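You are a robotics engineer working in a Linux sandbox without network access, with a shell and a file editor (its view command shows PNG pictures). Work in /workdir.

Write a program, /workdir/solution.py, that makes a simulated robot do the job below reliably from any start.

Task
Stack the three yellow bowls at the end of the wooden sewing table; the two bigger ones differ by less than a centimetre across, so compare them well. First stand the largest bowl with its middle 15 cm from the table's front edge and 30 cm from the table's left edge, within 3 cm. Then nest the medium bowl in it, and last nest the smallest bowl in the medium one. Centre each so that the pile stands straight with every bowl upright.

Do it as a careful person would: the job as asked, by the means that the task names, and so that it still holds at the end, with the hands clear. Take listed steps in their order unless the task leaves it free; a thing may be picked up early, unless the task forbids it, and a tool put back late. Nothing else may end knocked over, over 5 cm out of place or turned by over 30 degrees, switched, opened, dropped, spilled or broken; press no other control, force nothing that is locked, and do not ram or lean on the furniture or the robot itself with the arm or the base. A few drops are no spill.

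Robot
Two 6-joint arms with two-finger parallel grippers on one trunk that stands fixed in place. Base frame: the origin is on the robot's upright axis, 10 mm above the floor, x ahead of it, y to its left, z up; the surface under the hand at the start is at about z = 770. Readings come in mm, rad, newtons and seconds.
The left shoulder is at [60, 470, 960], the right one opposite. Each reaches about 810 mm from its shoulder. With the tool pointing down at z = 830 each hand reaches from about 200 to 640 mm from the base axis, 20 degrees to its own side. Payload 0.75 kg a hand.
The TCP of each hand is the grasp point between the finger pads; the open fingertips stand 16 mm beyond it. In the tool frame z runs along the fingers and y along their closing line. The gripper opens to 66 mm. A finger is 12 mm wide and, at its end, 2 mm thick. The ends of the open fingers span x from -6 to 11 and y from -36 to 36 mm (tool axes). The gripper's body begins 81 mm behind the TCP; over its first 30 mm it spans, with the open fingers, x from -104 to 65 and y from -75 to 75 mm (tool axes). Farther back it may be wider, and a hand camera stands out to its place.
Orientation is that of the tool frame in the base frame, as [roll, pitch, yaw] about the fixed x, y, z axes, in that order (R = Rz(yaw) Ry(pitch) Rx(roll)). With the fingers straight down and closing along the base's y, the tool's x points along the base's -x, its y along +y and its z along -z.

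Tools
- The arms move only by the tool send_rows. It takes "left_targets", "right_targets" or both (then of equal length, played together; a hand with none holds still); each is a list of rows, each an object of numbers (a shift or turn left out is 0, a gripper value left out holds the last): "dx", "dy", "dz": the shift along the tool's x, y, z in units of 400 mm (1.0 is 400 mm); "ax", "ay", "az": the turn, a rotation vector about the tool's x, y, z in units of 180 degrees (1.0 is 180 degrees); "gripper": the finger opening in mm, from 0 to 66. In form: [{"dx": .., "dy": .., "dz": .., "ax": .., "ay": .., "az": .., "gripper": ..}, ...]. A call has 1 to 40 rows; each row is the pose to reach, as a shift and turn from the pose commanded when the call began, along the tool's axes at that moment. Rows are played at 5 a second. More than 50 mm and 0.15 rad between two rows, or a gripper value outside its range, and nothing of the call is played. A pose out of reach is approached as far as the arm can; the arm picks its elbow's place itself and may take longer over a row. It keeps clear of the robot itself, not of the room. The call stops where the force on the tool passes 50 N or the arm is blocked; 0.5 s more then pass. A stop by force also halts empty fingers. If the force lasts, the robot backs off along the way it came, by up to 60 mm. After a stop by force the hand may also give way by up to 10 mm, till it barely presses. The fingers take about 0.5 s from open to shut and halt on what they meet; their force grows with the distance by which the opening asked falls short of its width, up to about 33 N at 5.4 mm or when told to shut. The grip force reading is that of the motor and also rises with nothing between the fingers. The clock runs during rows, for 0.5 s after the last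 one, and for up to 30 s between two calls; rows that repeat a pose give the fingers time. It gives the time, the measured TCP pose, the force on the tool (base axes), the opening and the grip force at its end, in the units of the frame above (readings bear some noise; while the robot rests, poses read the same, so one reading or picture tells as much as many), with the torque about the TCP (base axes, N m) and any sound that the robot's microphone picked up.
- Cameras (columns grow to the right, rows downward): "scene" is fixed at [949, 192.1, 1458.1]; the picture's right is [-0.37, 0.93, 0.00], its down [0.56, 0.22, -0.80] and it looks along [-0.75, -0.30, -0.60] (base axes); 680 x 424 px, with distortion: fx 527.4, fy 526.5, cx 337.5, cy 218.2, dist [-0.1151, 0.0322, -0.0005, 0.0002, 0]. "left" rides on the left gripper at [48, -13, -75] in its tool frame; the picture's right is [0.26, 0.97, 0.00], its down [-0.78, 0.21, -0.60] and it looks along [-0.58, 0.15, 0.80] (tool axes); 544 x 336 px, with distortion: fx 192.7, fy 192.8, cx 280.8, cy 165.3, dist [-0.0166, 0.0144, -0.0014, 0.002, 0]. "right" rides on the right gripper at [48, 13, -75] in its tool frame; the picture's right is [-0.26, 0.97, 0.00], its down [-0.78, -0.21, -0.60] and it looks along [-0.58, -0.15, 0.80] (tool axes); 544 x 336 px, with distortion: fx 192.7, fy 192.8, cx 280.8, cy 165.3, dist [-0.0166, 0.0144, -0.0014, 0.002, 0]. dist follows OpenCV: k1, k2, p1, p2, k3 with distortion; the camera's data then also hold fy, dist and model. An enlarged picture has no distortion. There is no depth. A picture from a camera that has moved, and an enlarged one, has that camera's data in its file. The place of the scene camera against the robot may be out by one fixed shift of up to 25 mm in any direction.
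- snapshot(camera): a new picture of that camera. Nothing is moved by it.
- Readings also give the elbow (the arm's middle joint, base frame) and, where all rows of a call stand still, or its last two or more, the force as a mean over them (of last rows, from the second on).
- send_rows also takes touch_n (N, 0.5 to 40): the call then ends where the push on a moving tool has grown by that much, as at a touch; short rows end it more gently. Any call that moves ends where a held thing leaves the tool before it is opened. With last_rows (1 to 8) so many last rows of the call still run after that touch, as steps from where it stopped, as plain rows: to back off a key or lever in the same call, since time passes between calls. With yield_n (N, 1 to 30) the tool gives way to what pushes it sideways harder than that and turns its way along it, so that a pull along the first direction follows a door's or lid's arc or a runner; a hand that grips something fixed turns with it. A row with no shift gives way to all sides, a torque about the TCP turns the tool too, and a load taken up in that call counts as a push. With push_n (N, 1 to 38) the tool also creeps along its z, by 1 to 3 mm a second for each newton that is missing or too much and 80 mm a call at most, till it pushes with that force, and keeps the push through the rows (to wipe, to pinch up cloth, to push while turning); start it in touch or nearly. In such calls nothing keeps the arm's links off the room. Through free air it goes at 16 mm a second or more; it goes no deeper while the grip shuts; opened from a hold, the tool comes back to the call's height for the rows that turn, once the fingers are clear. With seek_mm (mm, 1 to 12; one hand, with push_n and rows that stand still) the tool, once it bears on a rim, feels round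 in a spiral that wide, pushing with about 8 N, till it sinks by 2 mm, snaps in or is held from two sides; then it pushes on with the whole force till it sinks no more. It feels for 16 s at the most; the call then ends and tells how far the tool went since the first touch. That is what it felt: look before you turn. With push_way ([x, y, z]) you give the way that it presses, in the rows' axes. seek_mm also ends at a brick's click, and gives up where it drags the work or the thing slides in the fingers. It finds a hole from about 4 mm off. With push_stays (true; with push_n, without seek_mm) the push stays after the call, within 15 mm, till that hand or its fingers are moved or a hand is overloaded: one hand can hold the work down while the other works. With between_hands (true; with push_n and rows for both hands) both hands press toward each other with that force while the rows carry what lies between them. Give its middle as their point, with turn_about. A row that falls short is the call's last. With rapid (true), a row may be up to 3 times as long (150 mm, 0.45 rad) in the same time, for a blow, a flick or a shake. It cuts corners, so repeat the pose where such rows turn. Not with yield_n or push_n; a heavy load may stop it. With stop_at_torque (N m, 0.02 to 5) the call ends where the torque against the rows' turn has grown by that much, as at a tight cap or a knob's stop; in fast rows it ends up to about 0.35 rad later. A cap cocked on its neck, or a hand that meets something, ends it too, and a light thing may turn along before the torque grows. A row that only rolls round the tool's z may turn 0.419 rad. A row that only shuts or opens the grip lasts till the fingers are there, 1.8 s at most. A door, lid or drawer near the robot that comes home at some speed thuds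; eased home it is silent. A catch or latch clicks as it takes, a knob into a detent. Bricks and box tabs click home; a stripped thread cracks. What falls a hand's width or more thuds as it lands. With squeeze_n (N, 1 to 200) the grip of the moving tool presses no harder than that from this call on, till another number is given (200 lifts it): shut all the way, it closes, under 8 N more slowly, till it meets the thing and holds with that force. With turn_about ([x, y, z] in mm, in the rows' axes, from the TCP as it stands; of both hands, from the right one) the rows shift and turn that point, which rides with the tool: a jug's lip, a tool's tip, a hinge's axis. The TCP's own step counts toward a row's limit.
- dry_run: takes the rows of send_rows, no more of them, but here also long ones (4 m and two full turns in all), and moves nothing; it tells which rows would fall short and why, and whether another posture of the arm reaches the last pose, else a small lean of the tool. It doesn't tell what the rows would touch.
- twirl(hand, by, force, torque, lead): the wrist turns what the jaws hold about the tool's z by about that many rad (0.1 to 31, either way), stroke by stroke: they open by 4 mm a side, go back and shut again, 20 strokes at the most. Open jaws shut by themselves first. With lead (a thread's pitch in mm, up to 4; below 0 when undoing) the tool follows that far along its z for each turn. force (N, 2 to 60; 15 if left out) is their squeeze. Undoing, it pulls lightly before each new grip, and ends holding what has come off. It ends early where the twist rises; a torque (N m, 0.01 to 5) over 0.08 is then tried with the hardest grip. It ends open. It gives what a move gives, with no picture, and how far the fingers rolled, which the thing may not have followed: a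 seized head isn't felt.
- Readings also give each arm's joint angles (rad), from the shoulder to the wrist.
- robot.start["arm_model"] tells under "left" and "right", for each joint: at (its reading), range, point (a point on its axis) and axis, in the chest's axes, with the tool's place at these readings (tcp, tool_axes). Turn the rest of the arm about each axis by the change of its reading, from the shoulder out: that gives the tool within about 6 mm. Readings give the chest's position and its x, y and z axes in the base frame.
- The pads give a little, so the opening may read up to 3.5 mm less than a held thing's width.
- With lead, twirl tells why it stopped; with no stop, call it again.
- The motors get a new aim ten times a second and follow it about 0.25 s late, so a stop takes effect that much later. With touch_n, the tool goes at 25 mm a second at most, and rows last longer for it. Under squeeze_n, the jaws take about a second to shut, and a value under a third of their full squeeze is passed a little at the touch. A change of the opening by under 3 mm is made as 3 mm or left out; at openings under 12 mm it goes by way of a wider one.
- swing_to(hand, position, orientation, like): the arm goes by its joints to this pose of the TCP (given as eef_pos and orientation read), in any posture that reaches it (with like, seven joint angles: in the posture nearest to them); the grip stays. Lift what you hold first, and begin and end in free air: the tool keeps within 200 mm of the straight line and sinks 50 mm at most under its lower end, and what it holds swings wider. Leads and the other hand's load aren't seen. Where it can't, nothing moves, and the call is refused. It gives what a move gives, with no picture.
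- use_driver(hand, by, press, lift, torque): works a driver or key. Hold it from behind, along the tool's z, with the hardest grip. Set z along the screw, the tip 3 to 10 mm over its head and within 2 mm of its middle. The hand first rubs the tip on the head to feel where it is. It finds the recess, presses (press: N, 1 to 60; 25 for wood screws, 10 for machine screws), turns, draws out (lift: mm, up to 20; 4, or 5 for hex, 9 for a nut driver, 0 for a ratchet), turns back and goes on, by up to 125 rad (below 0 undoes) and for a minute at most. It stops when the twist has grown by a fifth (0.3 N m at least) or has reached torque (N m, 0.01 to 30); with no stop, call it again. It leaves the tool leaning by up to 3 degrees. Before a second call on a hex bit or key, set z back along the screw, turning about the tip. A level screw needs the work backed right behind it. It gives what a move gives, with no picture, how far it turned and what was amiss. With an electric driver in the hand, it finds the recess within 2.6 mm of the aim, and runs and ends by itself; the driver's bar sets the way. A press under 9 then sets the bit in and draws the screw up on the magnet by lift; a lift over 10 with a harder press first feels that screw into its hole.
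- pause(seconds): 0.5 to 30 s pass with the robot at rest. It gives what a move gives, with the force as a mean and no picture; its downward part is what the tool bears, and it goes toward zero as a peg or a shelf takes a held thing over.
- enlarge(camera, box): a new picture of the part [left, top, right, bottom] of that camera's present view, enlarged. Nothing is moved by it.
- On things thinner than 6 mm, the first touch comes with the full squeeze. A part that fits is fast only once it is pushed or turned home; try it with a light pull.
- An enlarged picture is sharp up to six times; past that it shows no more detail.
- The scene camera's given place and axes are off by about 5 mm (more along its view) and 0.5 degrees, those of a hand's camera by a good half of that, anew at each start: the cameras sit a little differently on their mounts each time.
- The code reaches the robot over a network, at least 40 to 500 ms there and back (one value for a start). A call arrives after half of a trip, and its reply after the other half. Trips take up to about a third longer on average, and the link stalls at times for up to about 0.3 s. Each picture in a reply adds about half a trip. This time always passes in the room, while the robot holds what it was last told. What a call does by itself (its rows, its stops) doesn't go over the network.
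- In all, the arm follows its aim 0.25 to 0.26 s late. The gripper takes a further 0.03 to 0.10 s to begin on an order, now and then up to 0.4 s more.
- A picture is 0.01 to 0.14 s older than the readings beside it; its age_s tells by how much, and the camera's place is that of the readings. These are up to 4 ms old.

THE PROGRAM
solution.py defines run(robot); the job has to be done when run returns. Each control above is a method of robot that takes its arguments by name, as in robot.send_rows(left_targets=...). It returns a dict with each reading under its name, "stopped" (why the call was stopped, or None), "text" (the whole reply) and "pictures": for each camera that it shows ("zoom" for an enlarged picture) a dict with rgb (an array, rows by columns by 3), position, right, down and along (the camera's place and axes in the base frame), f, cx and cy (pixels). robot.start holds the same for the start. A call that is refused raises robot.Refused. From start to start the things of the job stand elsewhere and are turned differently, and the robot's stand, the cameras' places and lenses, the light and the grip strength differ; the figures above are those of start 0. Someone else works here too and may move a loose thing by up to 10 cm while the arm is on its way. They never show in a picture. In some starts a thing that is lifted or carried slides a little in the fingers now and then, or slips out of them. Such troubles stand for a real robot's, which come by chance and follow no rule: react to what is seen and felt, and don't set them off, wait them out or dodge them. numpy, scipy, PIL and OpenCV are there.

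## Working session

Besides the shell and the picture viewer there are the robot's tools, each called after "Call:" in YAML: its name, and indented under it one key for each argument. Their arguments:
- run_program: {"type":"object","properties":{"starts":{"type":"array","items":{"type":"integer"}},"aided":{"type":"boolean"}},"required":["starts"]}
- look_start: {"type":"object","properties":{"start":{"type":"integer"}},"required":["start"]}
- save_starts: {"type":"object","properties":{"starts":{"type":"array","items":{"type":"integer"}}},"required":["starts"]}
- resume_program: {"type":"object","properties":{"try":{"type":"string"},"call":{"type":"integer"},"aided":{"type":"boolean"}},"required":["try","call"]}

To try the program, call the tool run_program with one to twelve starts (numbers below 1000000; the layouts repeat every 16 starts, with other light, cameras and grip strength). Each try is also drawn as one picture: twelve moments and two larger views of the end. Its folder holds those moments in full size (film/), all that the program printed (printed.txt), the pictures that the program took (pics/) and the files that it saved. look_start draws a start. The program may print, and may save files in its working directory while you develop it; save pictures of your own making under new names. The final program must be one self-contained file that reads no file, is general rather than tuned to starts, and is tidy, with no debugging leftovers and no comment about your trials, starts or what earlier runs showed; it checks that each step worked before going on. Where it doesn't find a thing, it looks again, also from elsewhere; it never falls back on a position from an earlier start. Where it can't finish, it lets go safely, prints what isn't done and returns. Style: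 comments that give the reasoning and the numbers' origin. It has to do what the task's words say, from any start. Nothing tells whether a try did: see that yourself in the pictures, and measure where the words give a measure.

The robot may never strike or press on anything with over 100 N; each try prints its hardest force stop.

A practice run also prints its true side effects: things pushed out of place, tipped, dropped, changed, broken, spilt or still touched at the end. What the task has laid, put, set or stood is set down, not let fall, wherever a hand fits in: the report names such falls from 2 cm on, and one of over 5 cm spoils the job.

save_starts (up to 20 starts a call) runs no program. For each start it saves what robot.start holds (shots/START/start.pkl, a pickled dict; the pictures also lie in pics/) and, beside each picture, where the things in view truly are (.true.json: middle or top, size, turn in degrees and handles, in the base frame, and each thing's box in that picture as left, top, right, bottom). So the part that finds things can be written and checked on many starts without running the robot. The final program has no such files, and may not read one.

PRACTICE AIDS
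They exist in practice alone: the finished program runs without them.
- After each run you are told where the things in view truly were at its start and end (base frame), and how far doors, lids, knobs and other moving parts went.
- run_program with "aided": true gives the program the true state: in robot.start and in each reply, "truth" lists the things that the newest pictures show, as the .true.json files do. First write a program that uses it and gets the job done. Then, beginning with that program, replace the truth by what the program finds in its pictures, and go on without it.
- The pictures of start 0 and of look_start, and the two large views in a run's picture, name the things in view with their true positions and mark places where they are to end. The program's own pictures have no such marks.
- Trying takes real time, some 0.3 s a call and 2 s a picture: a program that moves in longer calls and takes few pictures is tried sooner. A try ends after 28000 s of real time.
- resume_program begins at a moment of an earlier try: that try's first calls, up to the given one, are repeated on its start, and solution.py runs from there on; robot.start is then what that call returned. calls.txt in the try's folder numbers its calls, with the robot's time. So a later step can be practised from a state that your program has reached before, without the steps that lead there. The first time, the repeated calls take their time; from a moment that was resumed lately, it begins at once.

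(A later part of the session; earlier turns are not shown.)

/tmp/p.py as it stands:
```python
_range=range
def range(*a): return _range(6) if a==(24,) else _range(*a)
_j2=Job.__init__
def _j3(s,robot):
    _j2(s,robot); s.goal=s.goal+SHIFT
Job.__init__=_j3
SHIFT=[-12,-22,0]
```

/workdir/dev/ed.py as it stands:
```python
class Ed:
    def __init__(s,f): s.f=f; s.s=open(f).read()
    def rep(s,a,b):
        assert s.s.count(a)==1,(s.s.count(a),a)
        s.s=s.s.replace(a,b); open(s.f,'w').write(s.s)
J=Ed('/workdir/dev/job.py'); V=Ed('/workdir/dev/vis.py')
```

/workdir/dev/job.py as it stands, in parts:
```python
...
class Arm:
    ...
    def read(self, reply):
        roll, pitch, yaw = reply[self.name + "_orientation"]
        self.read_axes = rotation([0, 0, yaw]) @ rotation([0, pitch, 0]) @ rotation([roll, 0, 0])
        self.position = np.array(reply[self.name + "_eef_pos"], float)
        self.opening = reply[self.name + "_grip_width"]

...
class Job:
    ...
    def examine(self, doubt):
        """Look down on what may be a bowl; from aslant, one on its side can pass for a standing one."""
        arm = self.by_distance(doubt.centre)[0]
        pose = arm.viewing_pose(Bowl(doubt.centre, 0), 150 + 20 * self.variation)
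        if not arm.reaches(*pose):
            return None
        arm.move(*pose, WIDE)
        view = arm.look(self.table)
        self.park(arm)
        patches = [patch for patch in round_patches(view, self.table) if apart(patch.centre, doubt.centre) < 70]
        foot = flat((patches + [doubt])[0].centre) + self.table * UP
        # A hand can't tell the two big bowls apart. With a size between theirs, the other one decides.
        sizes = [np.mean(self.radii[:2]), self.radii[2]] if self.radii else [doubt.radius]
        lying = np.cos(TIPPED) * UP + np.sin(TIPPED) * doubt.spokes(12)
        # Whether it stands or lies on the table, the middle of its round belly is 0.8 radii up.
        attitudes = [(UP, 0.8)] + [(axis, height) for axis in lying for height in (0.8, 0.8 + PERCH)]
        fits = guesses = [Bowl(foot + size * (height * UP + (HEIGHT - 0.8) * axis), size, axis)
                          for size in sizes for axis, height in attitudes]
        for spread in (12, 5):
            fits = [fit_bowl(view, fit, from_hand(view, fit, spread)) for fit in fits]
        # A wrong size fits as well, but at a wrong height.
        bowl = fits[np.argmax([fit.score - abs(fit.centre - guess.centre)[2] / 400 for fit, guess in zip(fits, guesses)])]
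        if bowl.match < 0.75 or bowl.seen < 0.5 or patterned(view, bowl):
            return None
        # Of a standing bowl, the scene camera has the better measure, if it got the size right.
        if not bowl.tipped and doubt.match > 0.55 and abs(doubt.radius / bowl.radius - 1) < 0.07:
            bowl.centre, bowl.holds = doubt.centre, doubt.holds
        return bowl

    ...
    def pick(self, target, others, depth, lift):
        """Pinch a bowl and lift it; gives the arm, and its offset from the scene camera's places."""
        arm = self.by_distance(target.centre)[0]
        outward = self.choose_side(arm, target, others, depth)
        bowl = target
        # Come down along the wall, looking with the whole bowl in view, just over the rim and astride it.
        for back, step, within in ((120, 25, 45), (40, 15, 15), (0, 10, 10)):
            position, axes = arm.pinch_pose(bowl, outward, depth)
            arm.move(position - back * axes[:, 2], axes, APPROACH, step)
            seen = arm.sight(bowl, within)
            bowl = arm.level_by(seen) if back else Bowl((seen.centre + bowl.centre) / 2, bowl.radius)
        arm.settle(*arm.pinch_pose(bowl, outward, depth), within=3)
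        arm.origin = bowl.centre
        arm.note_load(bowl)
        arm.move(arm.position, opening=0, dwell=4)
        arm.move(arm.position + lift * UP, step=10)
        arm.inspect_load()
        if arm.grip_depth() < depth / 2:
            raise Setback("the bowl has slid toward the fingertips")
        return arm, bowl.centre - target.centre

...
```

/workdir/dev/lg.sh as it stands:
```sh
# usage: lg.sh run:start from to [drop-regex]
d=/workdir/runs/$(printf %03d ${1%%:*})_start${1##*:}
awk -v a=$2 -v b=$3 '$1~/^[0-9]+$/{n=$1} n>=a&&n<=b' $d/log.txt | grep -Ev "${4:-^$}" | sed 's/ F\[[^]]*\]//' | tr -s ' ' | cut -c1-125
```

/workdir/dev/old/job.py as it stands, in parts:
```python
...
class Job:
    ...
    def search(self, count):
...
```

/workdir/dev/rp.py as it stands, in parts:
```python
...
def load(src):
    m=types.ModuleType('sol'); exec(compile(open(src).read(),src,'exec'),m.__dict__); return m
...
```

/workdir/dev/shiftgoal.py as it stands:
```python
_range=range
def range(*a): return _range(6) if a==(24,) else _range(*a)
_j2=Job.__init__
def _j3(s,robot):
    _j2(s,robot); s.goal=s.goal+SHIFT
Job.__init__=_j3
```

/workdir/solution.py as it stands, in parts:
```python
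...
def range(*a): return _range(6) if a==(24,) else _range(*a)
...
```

```bash
cd /workdir/dev && sh lg.sh 31:30 0 101 'park|close_up|seek' | cut -c1-110 | head -50
```

```text
 TRUE l [396 8 831] tilt 0 foot 786 R 73.75
 TRUE m [396 8 838] tilt 0 foot 795 R 69.75
 TRUE s [393 8 834] tilt 0 foot 801 R 56.25
 stock [([393, 6], 75.4, 2, False)]
 4 t142 l pick<stand n16 at [326 88 995] err [-0.7 1.8 -3. ] w43.7 
 6 t145 l pick<stand n8 at [355 63 913] err [-2.1 -2. 1. ] w43.7 
 7 fit sight [397.6 -7. 869.8] R74.8 tilt [0.4 1. ] d [-13.6 -7. 4.1] m0.88 s0.79 l err [ 1.2 -15.7 -4.5]
Setback: the bowl is not where it was seen last.
 stock [([393, 6], 75.4, 2, False)]
 13 t156 l pick<stand n16 at [334 91 992] err [ 7.3 5.5 -6.2] w43.7 
 15 t159 l pick<stand n7 at [350 64 908] err [-3.5 -0.2 -1.4] w43.7 
 16 fit sight [396.9 -8.7 870.4] R74.8 tilt [1. 1.3] d [-11. -7.7 7.5] m0.82 s0.78 l err [ 0.1 -17.7 -3.9]
Setback: the bowl is not where it was seen last.
 stock [([393, 6], 75.4, 2, False)]
 22 t170 l pick<stand n17 at [303 62 990] err [ 0.2 3.3 -7.9] w43.7 
 24 t173 l pick<stand n7 at [337 36 921] err [-1.6 -3. 1.8] w43.7 
 25 fit sight [399.1 -4.2 877.3] R74.8 tilt [-0.1 0. ] d [-13.3 -0.8 4.3] m0.98 s0.79 l err [ 3.2 -12.2 2.9]
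 26 t175 l pick<stand n5 at [336 36 885] err [2.2 2.8 0. ] w43.7 
 27 fit sight [396.8 -10.4 880.2] R74.8 tilt [-1.2 0.4] d [-2.2 -6.2 3. ] m0.82 s0.76 l err [ 1.7 -18.8 5.8]
 28 t176 l settle<pick n2 at [333 29 886] err [-0.1 -1. -0.3] w43.7 
 29 t183 l pick<stand n5 at [332 29 886] err [-0.5 -0.2 -0.5] w8.1 
 30 t184 l pick<stand n2 at [331 30 887] err [-1.4 0.6 -6.4] w8.1 
 TRUE l [397 9 832] tilt 1 foot 788 R 73.75
 TRUE m [397 9 839] tilt 1 foot 796 R 69.75
 TRUE s [395 8 835] tilt 1 foot 802 R 56.25
 31 fit inspect_load [394.1 -8.7 886.6] R74.8 tilt [ 1.2 -0.6] d [ 1.1 -2.3 -6. ] m0.83 s0.55 l err [ -3.9 -17
 31 fit inspect_load [392. -14.8 884.4] R74.8 tilt [-0.7 -1. ] d [-3.7 -6.9 4.5] m0.85 s0.55 l err [ -4.5 -23.
 depth 13
 32 t189 l carry_low<stand n21 at [351 40 888] err [-1.1 1.7 -1.9] w8.9 
 TRUE l [397 -6 833] tilt 3 foot 788 R 73.75
 TRUE m [397 -6 840] tilt 2 foot 797 R 69.75
 TRUE s [395 -6 837] tilt 2 foot 804 R 56.25
 33 fit inspect_load [392.4 -22.5 877.5] R74.8 tilt [ 1.1 -4.3] d [ 2. -2.5 -14.5] m0.73 s0.56 l err [ -5.4 -1
 33 fit inspect_load [393.1 -23.2 874.8] R74.8 tilt [-0.4 -3.5] d [ 1.2 -0.6 -4.6] m0.75 s0.56 l err [ -3.7 -1
 depth 6
 34 t191 l settle<stand n3 at [343 38 883] err [ -1.2 3.2 -12.5] w8.5 
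 35 t192 l settle<stand n3 at [344 34 893] err [-0. -0.4 -1.9] w9.6 
 36 t193 l stand<step n3 at [345 34 892] err [ 0.5 -0.9 5.9] w9.6 
 TRUE l [392 -11 835] tilt 5 foot 790 R 73.75
 TRUE m [392 -11 842] tilt 5 foot 799 R 69.75
 TRUE s [390 -11 839] tilt 5 foot 806 R 56.25
 38 t195 l release<release n5 at [345 33 892] err [ 0.2 -1. 0.4] w15.5 
 39 t198 l release<release n8 at [344 36 954] err [ 1.6 -3.9 12.1] w15.5 
 TRUE l [394 -12 831] tilt 0 foot 786 R 73.75
 TRUE m [394 -12 838] tilt 1 foot 795 R 69.75
 TRUE s [393 -13 834] tilt 1 foot 801 R 56.25
 stock [([391, -14], 75.5, 2, False)]
Done: the three bowls stand nested at their place.
```

```bash
cd /workdir/dev && cat > t25.py <<'E'
import re,glob,sys,numpy as np
np.set_printoptions(precision=2,suppress=True,linewidth=200)
num=lambda s:np.array([float(x) for x in re.findall(r'-?\d+\.?\d*',s)])
D={}
for n in sys.argv[1:]:
  for d in glob.glob(f'/workdir/runs/{int(n):03d}_start*'):
    k=0; mv=''; prev=None
    for l in open(d+'/log.txt'):
        w=l.split()
        if len(w)>4 and w[1][0]=='t' and w[0].isdigit(): mv=w[3]
        if w and w[0]=='depth': D.setdefault('depth',[]).append((-float(w[1]),1,1,d[14:]))
        if len(w)>3 and w[1]=='fit':
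            key=w[2]
            if key=='seek': k=0; key+=' '+mv[:4]
            if key=='sight': k+=1; key+=str(k)
            m=re.search(r' d (\[.*?\]) m(\S+) s(\S+)',l); e=(np.linalg.norm(num(m[1])),float(m[2]),float(m[3]),d[14:]+':'+w[0])
            if key=='inspect_load':
                if prev is None: prev=e; continue
                e=max(e,prev,key=lambda e:e[1]); prev=None
            D.setdefault(key,[]).append(e)
for k,v in D.items():
    a=np.array([x[:3] for x in v]); print(k,len(v),'d',np.percentile(a[:,0],[50,90]).round(),np.sort(a[:,0])[-5:].round(),'m',np.sort(a[:,1])[:8],np.median(a[:,1]),'s',a[:,2].min(),v[a[:,1].argmin()][3])
E
python3 t25.py 17 19 30
```

```text
close_up 245 d [1. 3.] [4. 5. 5. 5. 5.] m [0.34 0.84 0.84 0.85 0.86 0.87 0.87 0.88] 0.99 s 0.81 019_start23:48
seek look 26 d [20. 45.] [38. 44. 46. 51. 60.] m [0.59 0.91 0.92 0.93 0.93 0.93 0.95 0.95] 0.965 s 0.72 019_start21:8
seek park 216 d [24. 51.] [ 71.  75.  98. 119. 159.] m [0. 0. 0. 0. 0. 0. 0. 0.] 0.895 s 0.0 017_start28:16
seek pick 64 d [ 8. 13.] [14. 15. 15. 16. 20.] m [0.62 0.68 0.7  0.72 0.74 0.78 0.84 0.87] 0.97 s 0.74 019_start21:70
sight1 64 d [4. 9.] [13. 14. 20. 20. 21.] m [0.09 0.15 0.17 0.19 0.22 0.32 0.38 0.41] 0.95 s 0.67 017_start28:77
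sight2 54 d [3. 5.] [5. 5. 5. 7. 9.] m [0.47 0.75 0.8  0.8  0.83 0.84 0.84 0.85] 0.93 s 0.57 019_start21:28
inspect_load 171 d [ 7. 12.] [17. 18. 19. 19. 19.] m [0.54 0.55 0.56 0.58 0.59 0.6  0.61 0.61] 0.86 s 0.31 017_start28:62
depth 171 d [-19. -14.] [-9. -9. -7. -6. -6.] m [1. 1. 1. 1. 1. 1. 1. 1.] 1.0 s 1.0 017_start28
nest 68 d [2. 7.] [10. 10. 10. 10. 10.] m [0.87 0.88 0.89 0.9  0.91 0.91 0.91 0.93] 0.965 s 0.21 030_start19:99
seek surv 10 d [19. 38.] [20. 24. 26. 38. 39.] m [0.87 0.91 0.94 0.96 0.96 0.97 0.99 1.  ] 0.965 s 0.87 030_start21:8
```

```bash
cd /workdir/dev && python3 - <<'E'
from ed import *
J.rep("(40, 15, 15), (0, 10, 10))","(40, 15, 20), (0, 10, 12))")
E
(cat shiftgoal.py | sed 's/_range(6)/_range(2)/'; echo "SHIFT=[0,-80,0]") > /tmp/p.py; python3 mkrun.py 30:30 /tmp/p.py; sed -n 14,22p ../runs/030_start30/calls.txt | cut -c1-80
```

```text
14 22.4 s send_rows
15 22.5 s snapshot
16 25.1 s send_rows
17 27.4 s snapshot
18 27.9 s snapshot
19 28.4 s enlarge
20 28.7 s enlarge
21 29.0 s enlarge
22 29.4 s dry_run
```

Call:
resume_program:
  try: "030_start30"
  call: 18
  aided: true

```text
start 30: the program ran to its end; ended at 91 s after 49 calls; force stops 0; side effects: none; picture: runs/032_start30/film.png
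truly, at the start (base frame, mm): large bowl middle [488.0, -178.0, 831.0], turned 93.0 degrees; sewing table top top [568.0, -1085.0, 787.0], turned -87.0 degrees; medium bowl middle [376.0, 204.0, 829.0], turned -152.0 degrees; small bowl middle [321.0, -161.0, 820.0], turned 71.0 degrees; marking chalk middle [574.0, -179.0, 791.0], turned -127.0 degrees; coat button middle [602.0, -240.0, 789.0], turned 116.0 degrees; pattern weight middle [604.0, -282.0, 806.0], turned 93.0 degrees; hem piece middle [584.0, 20.0, 787.0], its own corners [[672.0, -49.0, 787.0], [668.0, 89.0, 788.0], [501.0, 87.0, 788.0], [505.0, -51.0, 788.0]], 100% lying open; pattern weight middle [628.0, -340.0, 806.0], turned 93.0 degrees
truly, at the end (base frame, mm): large bowl middle [397.0, -70.0, 831.0], turned 64.0 degrees; sewing table top top [568.0, -1085.0, 787.0], turned -87.0 degrees; medium bowl middle [376.0, 204.0, 829.0], turned -152.0 degrees; small bowl middle [349.0, -262.0, 820.0], turned 17.0 degrees; pattern weight middle [611.0, -401.0, 806.0], turned 93.0 degrees; pattern weight middle [628.0, -340.0, 806.0], turned 93.0 degrees; pattern weight middle [604.0, -282.0, 806.0], turned 93.0 degrees; tracing sheet middle [640.0, -560.0, 787.0], its own corners [[733.0, -625.0, 787.0], [726.0, -485.0, 787.0], [546.0, -495.0, 787.0], [553.0, -635.0, 787.0]], 100% lying open; coat button middle [602.0, -240.0, 789.0], turned 116.0 degrees; marking chalk middle [574.0, -179.0, 791.0], turned -127.0 degrees
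truly, parts that move: hand crank machine crank turns from 0 (shut) to 360 (open) degrees: 0 at the start, 0 to 0 on the way, 0 at the end; light pad key slides from 0 (shut) to 3 (open) mm: -0 at the start, -0 to -0 on the way, -0 at the end; hand crank machine bobbin drawer slides from 0 (shut) to 55 (open) mm: 0 at the start, 0 to 0 on the way, 0 at the end
Not done: the large bowl was last seen 143 mm from its place; no bowl is nested.
```

```bash
cd /workdir/dev && sh lg.sh 32:30 0 101 | grep -E "TRUE|stock"
```

```text
 TRUE l [ 488 -178 831] tilt 0 foot 786 R 73.75
 TRUE m [376 204 829] tilt 0 foot 786 R 69.75
 TRUE s [ 321 -161 820] tilt 0 foot 787 R 56.25
 stock [([487, -181], 74.9, 0, False), ([372, 204], 71.6, 0, False), ([319, -164], 56.7, 0, False)]
 TRUE s [ 327 -163 847] tilt 1 foot 814 R 56.25
 TRUE s [ 348 -256 841] tilt 3 foot 808 R 56.25
 TRUE s [ 348 -261 824] tilt 2 foot 791 R 56.25
 22 t58 r park<take_stock n7 at [ 281 -308 996] err [0.7 0.2 1.4] w15.5 
 23 t60 r park<take_stock n8 at [ 320 -440 1040] err [-0.5 0.1 -4.6] w65.9 
 TRUE s [ 349 -262 820] tilt 0 foot 787 R 56.25
 stock [([487, -181], 74.9, 0, False), ([372, 204], 71.6, 0, False), ([347, -266], 56.4, 0, False)]
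 TRUE l [ 497 -182 854] tilt 2 foot 810 R 73.75
 TRUE l [394 -73 859] tilt 3 foot 814 R 73.75
 TRUE l [397 -69 832] tilt 1 foot 788 R 73.75
```

```bash
cd /workdir/dev && python3 - <<'E'
from ed import *
J.rep('''        bowl = fits[np.argmax([fit.score - abs(fit.centre - guess.centre)[2] / 400 for fit, guess in zip(fits, guesses)])]
''','''        merits = [fit.score - abs(fit.centre - guess.centre)[2] / 400 for fit, guess in zip(fits, guesses)]
        bowl = fits[np.argmax(merits)]
''')
E
cat > fin.sh <<'E'
cd /workdir/dev && cat vis.py job.py > ../solution.py && python3 -m py_compile ../solution.py && rm -rf ../__pycache__
awk 'length>120{print FILENAME": "FNR" too long"}' ../solution.py
python3 - <<'P'
import ast,re
s=open('/workdir/solution.py').read(); t=ast.parse(s)
names=[n.name for n in ast.walk(t) if isinstance(n,(ast.FunctionDef,ast.ClassDef))]+[n.id for n in ast.walk(t) if isinstance(n,ast.Name) and isinstance(n.ctx,ast.Store)]+[n.attr for n in ast.walk(t) if isinstance(n,ast.Attribute) and isinstance(n.ctx,ast.Store)]+[n.arg for n in ast.walk(t) if isinstance(n,ast.arg)]
used={n.id for n in ast.walk(t) if isinstance(n,ast.Name) and isinstance(n.ctx,ast.Load)}|{n.attr for n in ast.walk(t) if isinstance(n,ast.Attribute) and isinstance(n.ctx,ast.Load)}
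print('unused',sorted(set(names)-used), len(s.split('\n')),'lines')
P
E
sh fin.sh; python3 -c "
import pickle;G=pickle.load(open('goals.pkl','rb'))
print({k:tuple(G[k][0][:2].round().astype(int).tolist()) for k in range(16)})"
```

```text
unused ['_', '__init__', 'run'] 1048 lines
{0: (400, -34), 1: (408, 44), 2: (373, -71), 3: (431, 59), 4: (429, -5), 5: (404, 37), 6: (413, -13), 7: (382, -42), 8: (452, 15), 9: (402, -27), 10: (429, -14), 11: (407, -49), 12: (365, -30), 13: (426, -30), 14: (394, 6), 15: (379, -50)}
```

Call:
run_program:
  starts: [160,161,162,163,164,165,166,167,168,169]

```text
start 160: the program ran to its end; ended at 168 s after 134 calls; force stops 0; side effects: none; picture: runs/033_start160/film.png
truly, at the start (base frame, mm): large bowl middle [476.0, -225.0, 816.0], turned 89.0 degrees; sewing table top top [485.0, -1136.0, 770.0], turned -91.0 degrees; medium bowl middle [402.0, 156.0, 814.0], turned -141.0 degrees; small bowl middle [315.0, -245.0, 804.0], turned 105.0 degrees; hem piece middle [587.0, -36.0, 771.0], its own corners [[669.0, -111.0, 771.0], [675.0, 26.0, 771.0], [509.0, 37.0, 771.0], [502.0, -100.0, 772.0]], 100% lying open; presser feet drawer middle [421.0, 26.0, 625.0], slid to 55.1 (shut 0.0, open 328.0); marking chalk middle [567.0, -238.0, 774.0], turned 48.0 degrees
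truly, at the end (base frame, mm): large bowl middle [402.0, -35.0, 816.0], turned 113.0 degrees; sewing table top top [485.0, -1136.0, 770.0], turned -91.0 degrees; medium bowl middle [402.0, -35.0, 823.0], turned -144.0 degrees; small bowl middle [405.0, -32.0, 819.0], turned 66.0 degrees; pattern weight middle [581.0, -458.0, 789.0], turned 89.0 degrees; pattern weight middle [583.0, -338.0, 789.0], turned 89.0 degrees; pattern weight middle [602.0, -399.0, 789.0], turned 89.0 degrees; coat button middle [584.0, -298.0, 772.0], turned 112.0 degrees; marking chalk middle [567.0, -238.0, 774.0], turned 48.0 degrees; tracing sheet middle [597.0, -618.0, 770.0], its own corners [[685.0, -691.0, 770.0], [688.0, -551.0, 770.0], [508.0, -546.0, 770.0], [505.0, -686.0, 771.0]], 100% lying open
truly, parts that move: presser feet drawer slides from 0 (shut) to 328 (open) mm: 55.1 at the start, 55.1 to 55.1 on the way, 55.1 at the end; hand crank machine crank turns from 0 (shut) to 360 (open) degrees: 0 at the start, 0 to 0 on the way, 0 at the end; light pad key slides from 0 (shut) to 3 (open) mm: -0 at the start, -0 to -0 on the way, -0 at the end; hand crank machine bobbin drawer slides from 0 (shut) to 55 (open) mm: 0 at the start, 0 to 0 on the way, 0 at the end; hand crank machine needle bar slides from 0 (shut) to 24 (open) mm: 0 at the start, 0 to 0 on the way, 0 at the end; hand crank machine foot lever turns from 0 (shut) to 50 (open) degrees: 0 at the start, 0 to 0 on the way, 0 at the end; hand crank machine feed dog slides from -3 (shut) to 3 (open) mm: 0 at the start, 0 to 0 on the way, 0 at the end; hand crank machine presser foot slides from 0 (shut) to 13 (open) mm: 0 at the start, 0 to 0 on the way, 0 at the end
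Setback: the bowl is not where it was seen last.
Done: the three bowls stand nested at their place.

start 161: the program ran to its end; ended at 159 s after 111 calls; force stops 0; side effects: none; picture: runs/033_start161/film.png
truly, at the start (base frame, mm): large bowl middle [504.0, -138.0, 832.0], turned 95.0 degrees; medium bowl middle [383.0, 243.0, 830.0], turned -1.0 degrees; small bowl middle [339.0, -161.0, 821.0], turned 122.0 degrees; marking chalk middle [596.0, -141.0, 792.0], turned -126.0 degrees
truly, at the end (base frame, mm): large bowl middle [413.0, 45.0, 832.0], turned 104.0 degrees; sewing table top top [613.0, -1042.0, 788.0], turned -85.0 degrees; medium bowl middle [413.0, 45.0, 841.0], turned -17.0 degrees; small bowl middle [415.0, 47.0, 837.0], turned 86.0 degrees; pattern weight middle [634.0, -358.0, 807.0], turned 95.0 degrees; pattern weight middle [648.0, -296.0, 807.0], turned 95.0 degrees; pattern weight middle [623.0, -238.0, 807.0], turned 95.0 degrees; tracing sheet middle [667.0, -515.0, 789.0], its own corners [[763.0, -577.0, 789.0], [751.0, -438.0, 789.0], [572.0, -453.0, 789.0], [584.0, -593.0, 789.0]], 100% lying open
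truly, parts that move: hand crank machine crank turns from 0 (shut) to 360 (open) degrees: 0 at the start, 0 to 0 on the way, 0 at the end; hand crank machine bobbin drawer slides from 0 (shut) to 55 (open) mm: 0 at the start, 0 to 0 on the way, 0 at the end; zippers drawer slides from 0 (shut) to 328 (open) mm: 57.1 at the start, 57.1 to 57.1 on the way, 57.1 at the end; hand crank machine needle bar slides from 0 (shut) to 24 (open) mm: 0 at the start, 0 to 0 on the way, 0 at the end; hand crank machine foot lever turns from 0 (shut) to 50 (open) degrees: 0 at the start, 0 to 0 on the way, 0 at the end; hand crank machine presser foot slides from 0 (shut) to 13 (open) mm: 0 at the start, 0 to 0 on the way, 0 at the end
Setback: the bowl is not where it was seen last.
Done: the three bowls stand nested at their place.

start 162: the program ran to its end; ended at 147 s after 116 calls; force stops 0; side effects: none; picture: runs/033_start162/film.png
truly, at the start (base frame, mm): large bowl middle [448.0, -263.0, 826.0], turned 88.0 degrees; sewing table top top [451.0, -1173.0, 781.0], turned -92.0 degrees; medium bowl middle [358.0, 126.0, 824.0], turned -3.0 degrees; small bowl middle [299.0, -238.0, 815.0], turned 88.0 degrees; marking chalk middle [539.0, -276.0, 785.0], turned -132.0 degrees; hem piece middle [561.0, -73.0, 782.0], its own corners [[642.0, -150.0, 782.0], [649.0, -12.0, 782.0], [483.0, 0.0, 782.0], [475.0, -138.0, 783.0]], 100% lying open; coat button middle [556.0, -334.0, 784.0], turned 112.0 degrees
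truly, at the end (base frame, mm): large bowl middle [373.0, -69.0, 826.0], turned 118.0 degrees; sewing table top top [451.0, -1173.0, 781.0], turned -92.0 degrees; medium bowl middle [373.0, -69.0, 833.0], turned -13.0 degrees; small bowl middle [373.0, -65.0, 829.0], turned 65.0 degrees; pattern weight middle [551.0, -496.0, 800.0], turned 88.0 degrees; pattern weight middle [555.0, -376.0, 800.0], turned 88.0 degrees; pattern weight middle [573.0, -437.0, 800.0], turned 88.0 degrees; coat button middle [556.0, -334.0, 784.0], turned 112.0 degrees; marking chalk middle [539.0, -276.0, 785.0], turned -132.0 degrees; tracing sheet middle [567.0, -656.0, 782.0], its own corners [[654.0, -729.0, 781.0], [659.0, -589.0, 781.0], [479.0, -584.0, 781.0], [475.0, -724.0, 782.0]], 100% lying open
truly, parts that move: hand crank machine crank turns from 0 (shut) to 360 (open) degrees: 0 at the start, 0 to 0 on the way, 0 at the end; presser feet drawer slides from 0 (shut) to 328 (open) mm: 33.3 at the start, 33.3 to 33.3 on the way, 33.3 at the end; hand crank machine bobbin drawer slides from 0 (shut) to 55 (open) mm: 0 at the start, 0 to 0 on the way, 0 at the end
Setback: the bowl is not where it was seen last.
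Done: the three bowls stand nested at their place.

start 163: the program ran to its end; ended at 366 s after 212 calls; force stops 0; side effects: none; picture: runs/033_start163/film.png
truly, at the start (base frame, mm): large bowl middle [532.0, -122.0, 818.0], turned 95.0 degrees; medium bowl middle [394.0, 255.0, 816.0], turned 126.0 degrees; small bowl middle [368.0, -194.0, 807.0], turned -148.0 degrees; hem piece middle [621.0, 79.0, 775.0], its own corners [[711.0, 12.0, 775.0], [702.0, 150.0, 776.0], [535.0, 142.0, 775.0], [544.0, 5.0, 776.0]], 100% lying open
truly, at the end (base frame, mm): large bowl middle [431.0, 67.0, 818.0], turned 92.0 degrees; sewing table top top [641.0, -1026.0, 774.0], turned -85.0 degrees; medium bowl middle [431.0, 67.0, 825.0], turned 118.0 degrees; small bowl middle [433.0, 68.0, 821.0], turned 171.0 degrees; pattern weight middle [661.0, -342.0, 793.0], turned 95.0 degrees
truly, parts that move: hand crank machine crank turns from 0 (shut) to 360 (open) degrees: 0 at the start, 0 to 0 on the way, 0 at the end; hand crank machine bobbin drawer slides from 0 (shut) to 55 (open) mm: 0 at the start, 0 to 0 on the way, 0 at the end; hand crank machine foot lever turns from 0 (shut) to 50 (open) degrees: 0 at the start, 0 to 0 on the way, 0 at the end; hand crank machine presser foot slides from 0 (shut) to 13 (open) mm: 0 at the start, 0 to 0 on the way, 0 at the end; light pad key slides from 0 (shut) to 3 (open) mm: -0 at the start, -0 to -0 on the way, -0 at the end; hand crank machine needle bar slides from 0 (shut) to 24 (open) mm: 0 at the start, 0 to 0 on the way, 0 at the end
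Setback: 1 bowls are seen standing straight, not 3.
Setback: 1 bowls are seen standing straight, not 3.
Setback: 1 bowls are seen standing straight, not 3.
Setback: 1 bowls are seen standing straight, not 3.
Setback: 1 bowls are seen standing straight, not 3.
Not done: the large bowl was last seen 5 mm from its place; the small bowl is not nested.

start 164: the program ran to its end; ended at 155 s after 128 calls; force stops 0; side effects: none; picture: runs/033_start164/film.png
truly, at the start (base frame, mm): large bowl middle [493.0, -201.0, 833.0], turned 85.0 degrees; medium bowl middle [434.0, 200.0, 831.0], turned -60.0 degrees; small bowl middle [336.0, -181.0, 822.0], turned 3.0 degrees; marking chalk middle [583.0, -219.0, 794.0], turned -135.0 degrees; coat button middle [597.0, -279.0, 792.0], turned -72.0 degrees; pattern weight middle [593.0, -320.0, 809.0], turned 85.0 degrees; hem piece middle [616.0, -18.0, 790.0], its own corners [[693.0, -99.0, 790.0], [708.0, 38.0, 791.0], [542.0, 59.0, 791.0], [527.0, -77.0, 792.0]], 100% lying open; pattern weight middle [608.0, -381.0, 809.0], turned 85.0 degrees
truly, at the end (base frame, mm): large bowl middle [426.0, 2.0, 833.0], turned 108.0 degrees; medium bowl middle [426.0, 2.0, 843.0], turned -59.0 degrees; small bowl middle [429.0, 5.0, 840.0], turned -37.0 degrees; pattern weight middle [583.0, -439.0, 809.0], turned 85.0 degrees; pattern weight middle [608.0, -381.0, 809.0], turned 85.0 degrees; pattern weight middle [593.0, -320.0, 809.0], turned 85.0 degrees; tracing sheet middle [589.0, -600.0, 790.0], its own corners [[673.0, -678.0, 790.0], [685.0, -538.0, 790.0], [506.0, -523.0, 790.0], [494.0, -662.0, 790.0]], 100% lying open; coat button middle [597.0, -279.0, 792.0], turned -72.0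 degrees; marking chalk middle [583.0, -219.0, 794.0], turned -135.0 degrees
truly, parts that move: hand crank machine crank turns from 0 (shut) to 360 (open) degrees: 0 at the start, 0 to 0 on the way, 0 at the end; hand crank machine bobbin drawer slides from 0 (shut) to 55 (open) mm: 0 at the start, 0 to 0 on the way, 0 at the end; hand crank machine needle bar slides from 0 (shut) to 24 (open) mm: 0 at the start, 0 to 0 on the way, 0 at the end
Setback: the bowl is not in the fingers.
Done: the three bowls stand nested at their place.

start 165: the program ran to its end; ended at 209 s after 135 calls; force stops 0; side effects: none; picture: runs/033_start165/film.png
truly, at the start (base frame, mm): large bowl middle [487.0, -152.0, 834.0], turned 91.0 degrees; sewing table top top [534.0, -1061.0, 788.0], turned -89.0 degrees; medium bowl middle [377.0, 230.0, 832.0], turned 109.0 degrees; small bowl middle [322.0, -202.0, 822.0], turned -104.0 degrees; hem piece middle [590.0, 43.0, 789.0], its own corners [[675.0, -30.0, 789.0], [676.0, 108.0, 789.0], [509.0, 112.0, 789.0], [508.0, -25.0, 790.0]], 100% lying open; marking chalk middle [579.0, -161.0, 792.0], turned -129.0 degrees
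truly, at the end (base frame, mm): large bowl middle [409.0, 22.0, 834.0], turned 112.0 degrees; medium bowl middle [409.0, 22.0, 841.0], turned 86.0 degrees; small bowl middle [408.0, 22.0, 837.0], turned -139.0 degrees; pattern weight middle [602.0, -380.0, 807.0], turned 91.0 degrees; pattern weight middle [621.0, -319.0, 807.0], turned 91.0 degrees; tracing sheet middle [625.0, -539.0, 789.0], its own corners [[716.0, -608.0, 788.0], [713.0, -468.0, 788.0], [533.0, -471.0, 788.0], [536.0, -611.0, 789.0]], 100% lying open; pattern weight middle [599.0, -260.0, 807.0], turned 91.0 degrees; coat button middle [599.0, -219.0, 790.0], turned -65.0 degrees
truly, parts that move: hand crank machine crank turns from 0 (shut) to 360 (open) degrees: 0 at the start, 0 to 0 on the way, 0 at the end; hand crank machine bobbin drawer slides from 0 (shut) to 55 (open) mm: 0 at the start, 0 to 0 on the way, 0 at the end; hand crank machine needle bar slides from 0 (shut) to 24 (open) mm: 0 at the start, 0 to 0 on the way, 0 at the end
Setback: the bowl is not where it was seen last.
Done: the three bowls stand nested at their place.

start 166: the program ran to its end; ended at 159 s after 129 calls; force stops 0; side effects: none; picture: runs/033_start166/film.png
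truly, at the start (base frame, mm): large bowl middle [473.0, -211.0, 829.0], turned 84.0 degrees; medium bowl middle [442.0, 195.0, 827.0], turned -168.0 degrees; small bowl middle [322.0, -179.0, 818.0], turned 87.0 degrees; marking chalk middle [562.0, -231.0, 788.0], turned 43.0 degrees; coat button middle [574.0, -292.0, 787.0], turned -73.0 degrees; pattern weight middle [570.0, -332.0, 803.0], turned 84.0 degrees; hem piece middle [600.0, -31.0, 785.0], its own corners [[674.0, -114.0, 785.0], [693.0, 23.0, 786.0], [528.0, 48.0, 786.0], [509.0, -88.0, 786.0]], 100% lying open
truly, at the end (base frame, mm): large bowl middle [414.0, -8.0, 829.0], turned 91.0 degrees; medium bowl middle [414.0, -8.0, 836.0], turned 168.0 degrees; small bowl middle [414.0, -5.0, 832.0], turned 72.0 degrees
truly, parts that move: hand crank machine crank turns from 0 (shut) to 360 (open) degrees: 0 at the start, 0 to 0 on the way, 0 at the end; hand crank machine bobbin drawer slides from 0 (shut) to 55 (open) mm: 0 at the start, 0 to 0 on the way, 0 at the end; hand crank machine needle bar slides from 0 (shut) to 24 (open) mm: 0 at the start, 0 to 0 on the way, 0 at the end; hand crank machine foot lever turns from 0 (shut) to 50 (open) degrees: 0 at the start, 0 to 0 on the way, 0 at the end; hand crank machine presser foot slides from 0 (shut) to 13 (open) mm: 0 at the start, 0 to 0 on the way, 0 at the end
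Setback: the bowl is not where it was seen last.
Setback: the bowl has slid toward the fingertips.
Done: the three bowls stand nested at their place.

start 167: the program ran to its end; ended at 154 s after 104 calls; force stops 0; side effects: none; picture: runs/033_start167/film.png
truly, at the start (base frame, mm): large bowl middle [466.0, -230.0, 818.0], turned 91.0 degrees; medium bowl middle [355.0, 153.0, 816.0], turned -83.0 degrees; small bowl middle [302.0, -246.0, 806.0], turned -70.0 degrees; marking chalk middle [557.0, -239.0, 777.0], turned -130.0 degrees; pattern weight middle [578.0, -339.0, 792.0], turned 91.0 degrees; coat button middle [577.0, -298.0, 775.0], turned 115.0 degrees; pattern weight middle [599.0, -398.0, 792.0], turned 91.0 degrees; pattern weight middle [580.0, -459.0, 792.0], turned 91.0 degrees; hand crank machine crank middle [798.0, -339.0, 979.0], turned to 0.0 degrees (shut 0.0, open 360.0); hem piece middle [569.0, -36.0, 773.0], its own corners [[654.0, -109.0, 773.0], [655.0, 29.0, 774.0], [488.0, 33.0, 774.0], [487.0, -104.0, 774.0]], 100% lying open
truly, at the end (base frame, mm): large bowl middle [396.0, -38.0, 818.0], turned 117.0 degrees; sewing table top top [511.0, -1140.0, 773.0], turned -89.0 degrees; medium bowl middle [396.0, -38.0, 825.0], turned -89.0 degrees; small bowl middle [394.0, -38.0, 821.0], turned -133.0 degrees; pattern weight middle [580.0, -459.0, 792.0], turned 91.0 degrees; pattern weight middle [578.0, -339.0, 792.0], turned 91.0 degrees; pattern weight middle [599.0, -398.0, 792.0], turned 91.0 degrees; coat button middle [577.0, -298.0, 775.0], turned 115.0 degrees; marking chalk middle [557.0, -239.0, 777.0], turned -130.0 degrees; tracing sheet middle [602.0, -618.0, 773.0], its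 own corners [[694.0, -687.0, 773.0], [691.0, -547.0, 773.0], [511.0, -550.0, 773.0], [514.0, -690.0, 773.0]], 100% lying open
truly, parts that move: hand crank machine crank turns from 0 (shut) to 360 (open) degrees: 0 at the start, 0 to 0 on the way, 0 at the end; hand crank machine bobbin drawer slides from 0 (shut) to 55 (open) mm: 0 at the start, 0 to 0 on the way, 0 at the end; hand crank machine needle bar slides from 0 (shut) to 24 (open) mm: 0 at the start, 0 to 0 on the way, 0 at the end
Setback: the bowl is not where it was seen last.
Setback: the bowl is not in the fingers.
Done: the three bowls stand nested at their place.

start 168: the program ran to its end; ended at 126 s after 105 calls; force stops 0; side effects: none; picture: runs/033_start168/film.png
truly, at the start (base frame, mm): large bowl middle [512.0, -182.0, 821.0], turned 84.0 degrees; sewing table top top [445.0, -1090.0, 775.0], turned -96.0 degrees; medium bowl middle [476.0, 222.0, 819.0], turned -68.0 degrees; small bowl middle [365.0, -146.0, 809.0], turned 84.0 degrees; hem piece middle [638.0, -2.0, 775.0], its own corners [[713.0, -85.0, 776.0], [732.0, 52.0, 776.0], [567.0, 77.0, 776.0], [548.0, -60.0, 777.0]], 100% lying open; marking chalk middle [601.0, -202.0, 779.0], turned -137.0 degrees
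truly, at the end (base frame, mm): large bowl middle [453.0, 10.0, 821.0], turned 103.0 degrees; sewing table top top [445.0, -1090.0, 775.0], turned -96.0 degrees; medium bowl middle [453.0, 10.0, 831.0], turned -90.0 degrees; small bowl middle [454.0, 7.0, 828.0], turned 63.0 degrees
truly, parts that move: hand crank machine crank turns from 0 (shut) to 360 (open) degrees: 0 at the start, 0 to 0 on the way, 0 at the end; hand crank machine bobbin drawer slides from 0 (shut) to 55 (open) mm: 0 at the start, 0 to 0 on the way, 0 at the end; light pad key slides from 0 (shut) to 3 (open) mm: -0 at the start, -0 to -0 on the way, -0 at the end; hand crank machine needle bar slides from 0 (shut) to 24 (open) mm: 0 at the start, 0 to 0 on the way, 0 at the end; hand crank machine feed dog slides from -3 (shut) to 3 (open) mm: 0 at the start, 0 to 0 on the way, 0 at the end; hand crank machine foot lever turns from 0 (shut) to 50 (open) degrees: 0 at the start, 0 to 0 on the way, 0 at the end; hand crank machine presser foot slides from 0 (shut) to 13 (open) mm: 0 at the start, 0 to 0 on the way, 0 at the end
Done: the three bowls stand nested at their place.

start 169: the program ran to its end; ended at 131 s after 98 calls; force stops 0; side effects: none; picture: runs/033_start169/film.png
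truly, at the start (base frame, mm): large bowl middle [463.0, -224.0, 833.0], turned 84.0 degrees; sewing table top top [395.0, -1132.0, 788.0], turned -96.0 degrees; medium bowl middle [418.0, 176.0, 831.0], turned 27.0 degrees; small bowl middle [307.0, -180.0, 822.0], turned -178.0 degrees; marking chalk middle [552.0, -244.0, 792.0], turned -137.0 degrees; hem piece middle [589.0, -44.0, 789.0], its own corners [[664.0, -126.0, 789.0], [683.0, 10.0, 789.0], [518.0, 35.0, 789.0], [499.0, -101.0, 790.0]], 100% lying open; coat button middle [564.0, -305.0, 790.0], turned 107.0 degrees; pattern weight middle [560.0, -345.0, 807.0], turned 84.0 degrees
truly, at the end (base frame, mm): large bowl middle [394.0, -16.0, 833.0], turned 92.0 degrees; sewing table top top [395.0, -1132.0, 788.0], turned -96.0 degrees; medium bowl middle [394.0, -16.0, 840.0], turned 15.0 degrees; small bowl middle [392.0, -18.0, 836.0], turned 144.0 degrees; pattern weight middle [547.0, -464.0, 807.0], turned 84.0 degrees; pattern weight middle [574.0, -407.0, 807.0], turned 84.0 degrees; pattern weight middle [560.0, -345.0, 807.0], turned 84.0 degrees; coat button middle [564.0, -305.0, 790.0], turned 107.0 degrees; tracing sheet middle [550.0, -625.0, 789.0], its own corners [[632.0, -705.0, 788.0], [647.0, -565.0, 788.0], [468.0, -546.0, 788.0], [453.0, -685.0, 789.0]], 100% lying open; marking chalk middle [552.0, -244.0, 792.0], turned -137.0 degrees
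truly, parts that move: hand crank machine crank turns from 0 (shut) to 360 (open) degrees: 0 at the start, 0 to 0 on the way, 0 at the end; presser feet drawer slides from 0 (shut) to 328 (open) mm: 27.4 at the start, 27.4 to 27.4 on the way, 27.4 at the end; hand crank machine bobbin drawer slides from 0 (shut) to 55 (open) mm: 0 at the start, 0 to 0 on the way, 0 at the end; light pad key slides from 0 (shut) to 3 (open) mm: -0 at the start, -0 to -0 on the way, -0 at the end; hand crank machine foot lever turns from 0 (shut) to 50 (open) degrees: 0 at the start, 0 to 0 on the way, 0 at the end; hand crank machine presser foot slides from 0 (shut) to 13 (open) mm: 0 at the start, 0 to 0 on the way, 0 at the end
Setback: the bowl is not in the fingers.
Done: the three bowls stand nested at their place.
```

```bash
cd /workdir/dev && ls ../runs/033_start163/pics | grep png | tr '\n' ' ' | cut -c1-1500; cat t23.py; cat mont.py
```

```text
000_left.png 000_right.png 000_scene.png 004_scene.png 005_zoom.png 006_zoom.png 007_zoom.png 009_right.png 013_left.png 016_left.png 018_left.png 020_scene.png 021_zoom.png 022_zoom.png 023_zoom.png 024_scene.png 025_scene.png 026_zoom.png 027_zoom.png 028_zoom.png 031_right.png 034_right.png 036_right.png 040_right.png 042_right.png 051_scene.png 052_zoom.png 053_zoom.png 054_zoom.png 057_left.png 060_left.png 062_left.png 066_left.png 068_left.png 072_left.png 074_left.png 083_scene.png 084_zoom.png 085_zoom.png 089_scene.png 090_zoom.png 094_scene.png 095_zoom.png 099_left.png 104_right.png 107_right.png 109_right.png 112_right.png 115_right.png 118_right.png 120_right.png 129_scene.png 130_zoom.png 133_scene.png 137_scene.png 139_left.png 143_right.png 146_left.png 150_right.png 152_scene.png 153_zoom.png 156_scene.png 159_scene.png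 161_left.png 165_right.png 169_right.png 173_left.png 176_right.png 178_scene.png 179_zoom.png 182_scene.png 185_scene.png 187_left.png 190_right.png 194_left.png 197_right.png 199_scene.png 200_zoom.png 203_scene.png 206_scene.png 208_left.png 211_right.png 215_left.png 218_right.png 220_scene.png 221_zoom.png 224_scene.png 227_scene.png 229_left.png 232_right.png 235_left.png 239_right.png 
from t22 import *
from vis import *
def met(view,pile):
    spokes = pile.spokes(72); facing = spokes @ unit(flat(view.position - pile.centre))
    near = pile.centre + pile.radius * (1 - WALL) * spokes[facing > 0.35, None]
    light = view.sample(near + np.arange(-7, 13, 0.5)[:, None] * UP)[1]
    step=light[:,4:]-light[:,:-4]
    return round(float(np.median(np.minimum(np.maximum.accumulate(-step,1),step).max(1))),2)
o={}
for r in sys.argv[1:]:
    for d in get(r): o.setdefault('c' if r=='24:28' and d['n'] in(6,33,60,87) else min(d['h'],1),[]).append(met(View(d['pic'],d['wood']),Bowl(*d['b'])))
for k,v in o.items(): v.sort(); print(k,len(v),v[:6],v[-6:])
import sys,cv2,numpy as np
def mont(ims,cols,out,labels=None,scale=1.0):
    h=max(i.shape[0] for i in ims); w=max(i.shape[1] for i in ims)
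    rows=(len(ims)+cols-1)//cols
    M=np.zeros((rows*h,cols*w,3),np.uint8)
    for k,i in enumerate(ims):
        if i.ndim==2: i=cv2.cvtColor(i,cv2.COLOR_GRAY2BGR)
        y,x=k//cols*h,k%cols*w
        M[y:y+i.shape[0],x:x+i.shape[1]]=i
        if labels: cv2.putText(M,str(labels[k]),(x+5,y+20),0,0.6,(0,0,255),2)
    if scale!=1: M=cv2.resize(M,None,fx=scale,fy=scale,interpolation=cv2.INTER_AREA)
    cv2.imwrite(out,M)
if __name__=='__main__':
    fs=sys.argv[3:]
    mont([cv2.imread(f) for f in fs],int(sys.argv[2]),sys.argv[1],[f.split('/')[-1] for f in fs])
```

```bash
cd /workdir/runs/033_start163/pics && python3 /workdir/dev/mont.py /workdir/dev/a.png 2 084_zoom.png 130_zoom.png 099_left.png 139_left.png; cat 130_zoom.json | tr -d '\n ' | cut -c1-500; cat /workdir/dev/t22.py
```

```text
{"position":[646.9,-334.3,1623.4],"right":[0.7751,0.6318,0.0],"down":[0.5231,-0.6418,-0.5607],"along":[-0.3543,0.4346,-0.828],"f":1681.5,"cx":184.6,"cy":118.8,"age_s":0.108}
from rp import *
from multiprocessing import Pool
import vis,os
def init(s,d):
    s.d=d; s.L=pickle.load(open(d+'/log.pkl','rb')); s.i=0; k=[i for i,l in enumerate(s.L) if l[2]['pictures']]
    nums=sorted({f.split('/')[-1].split('_')[0] for f in glob.glob(d+'/pics/*.png')},key=int)[-len(k):]; s.num=dict(zip(k,nums)); s.start=s.get(0)
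Replay.__init__=init
def get(r):
    p=f'/tmp/z{r}.pkl'
    if not os.path.exists(p):
        open(f'/tmp/s{r}.py','w').write(open(rundir(r)+'/solution.py').read().split('_r2=run')[0]); m=replay(r,f'/tmp/s{r}.py')
        pickle.dump([dict(n=f['n'],wood=v.wood,b=(f['fit'].centre,f['fit'].radius),m=f['fit'].match,h=f['fit'].holds,pic=dict(rgb=v.rgb,position=f['pos'],right=f['axes'][0],down=f['axes'][1],along=f['axes'][2],f=v.focal[0],fy=v.focal[1],cx=v.middle[0],cy=v.middle[1])) for f in m.FITS if f['who']=='close_up' for v in [f['view']]],open(p,'wb'))
    return pickle.load(open(p,'rb'))
def one(r):
    o=[]
    for d in get(r):
        v=vis.View(d['pic'],d['wood']); b=vis.Bowl(*d['b']); P,N,st,seen=vis.evidence(v,b,np.arange(-3,5,.5))
        far=(P-b.centre)@vis.unit(vis.flat(v.position-b.centre))<-.5*b.radius
        o.append((round(float(np.median(st[far].max(1))),2),r,d['n'],round(float(d['m']),2),d['h']))
    return o
if __name__=='__main__':
    with Pool(2) as P: o=sorted(sum(P.map(one,sys.argv[1:]),[]))
    print(len(o),o[:14])
```

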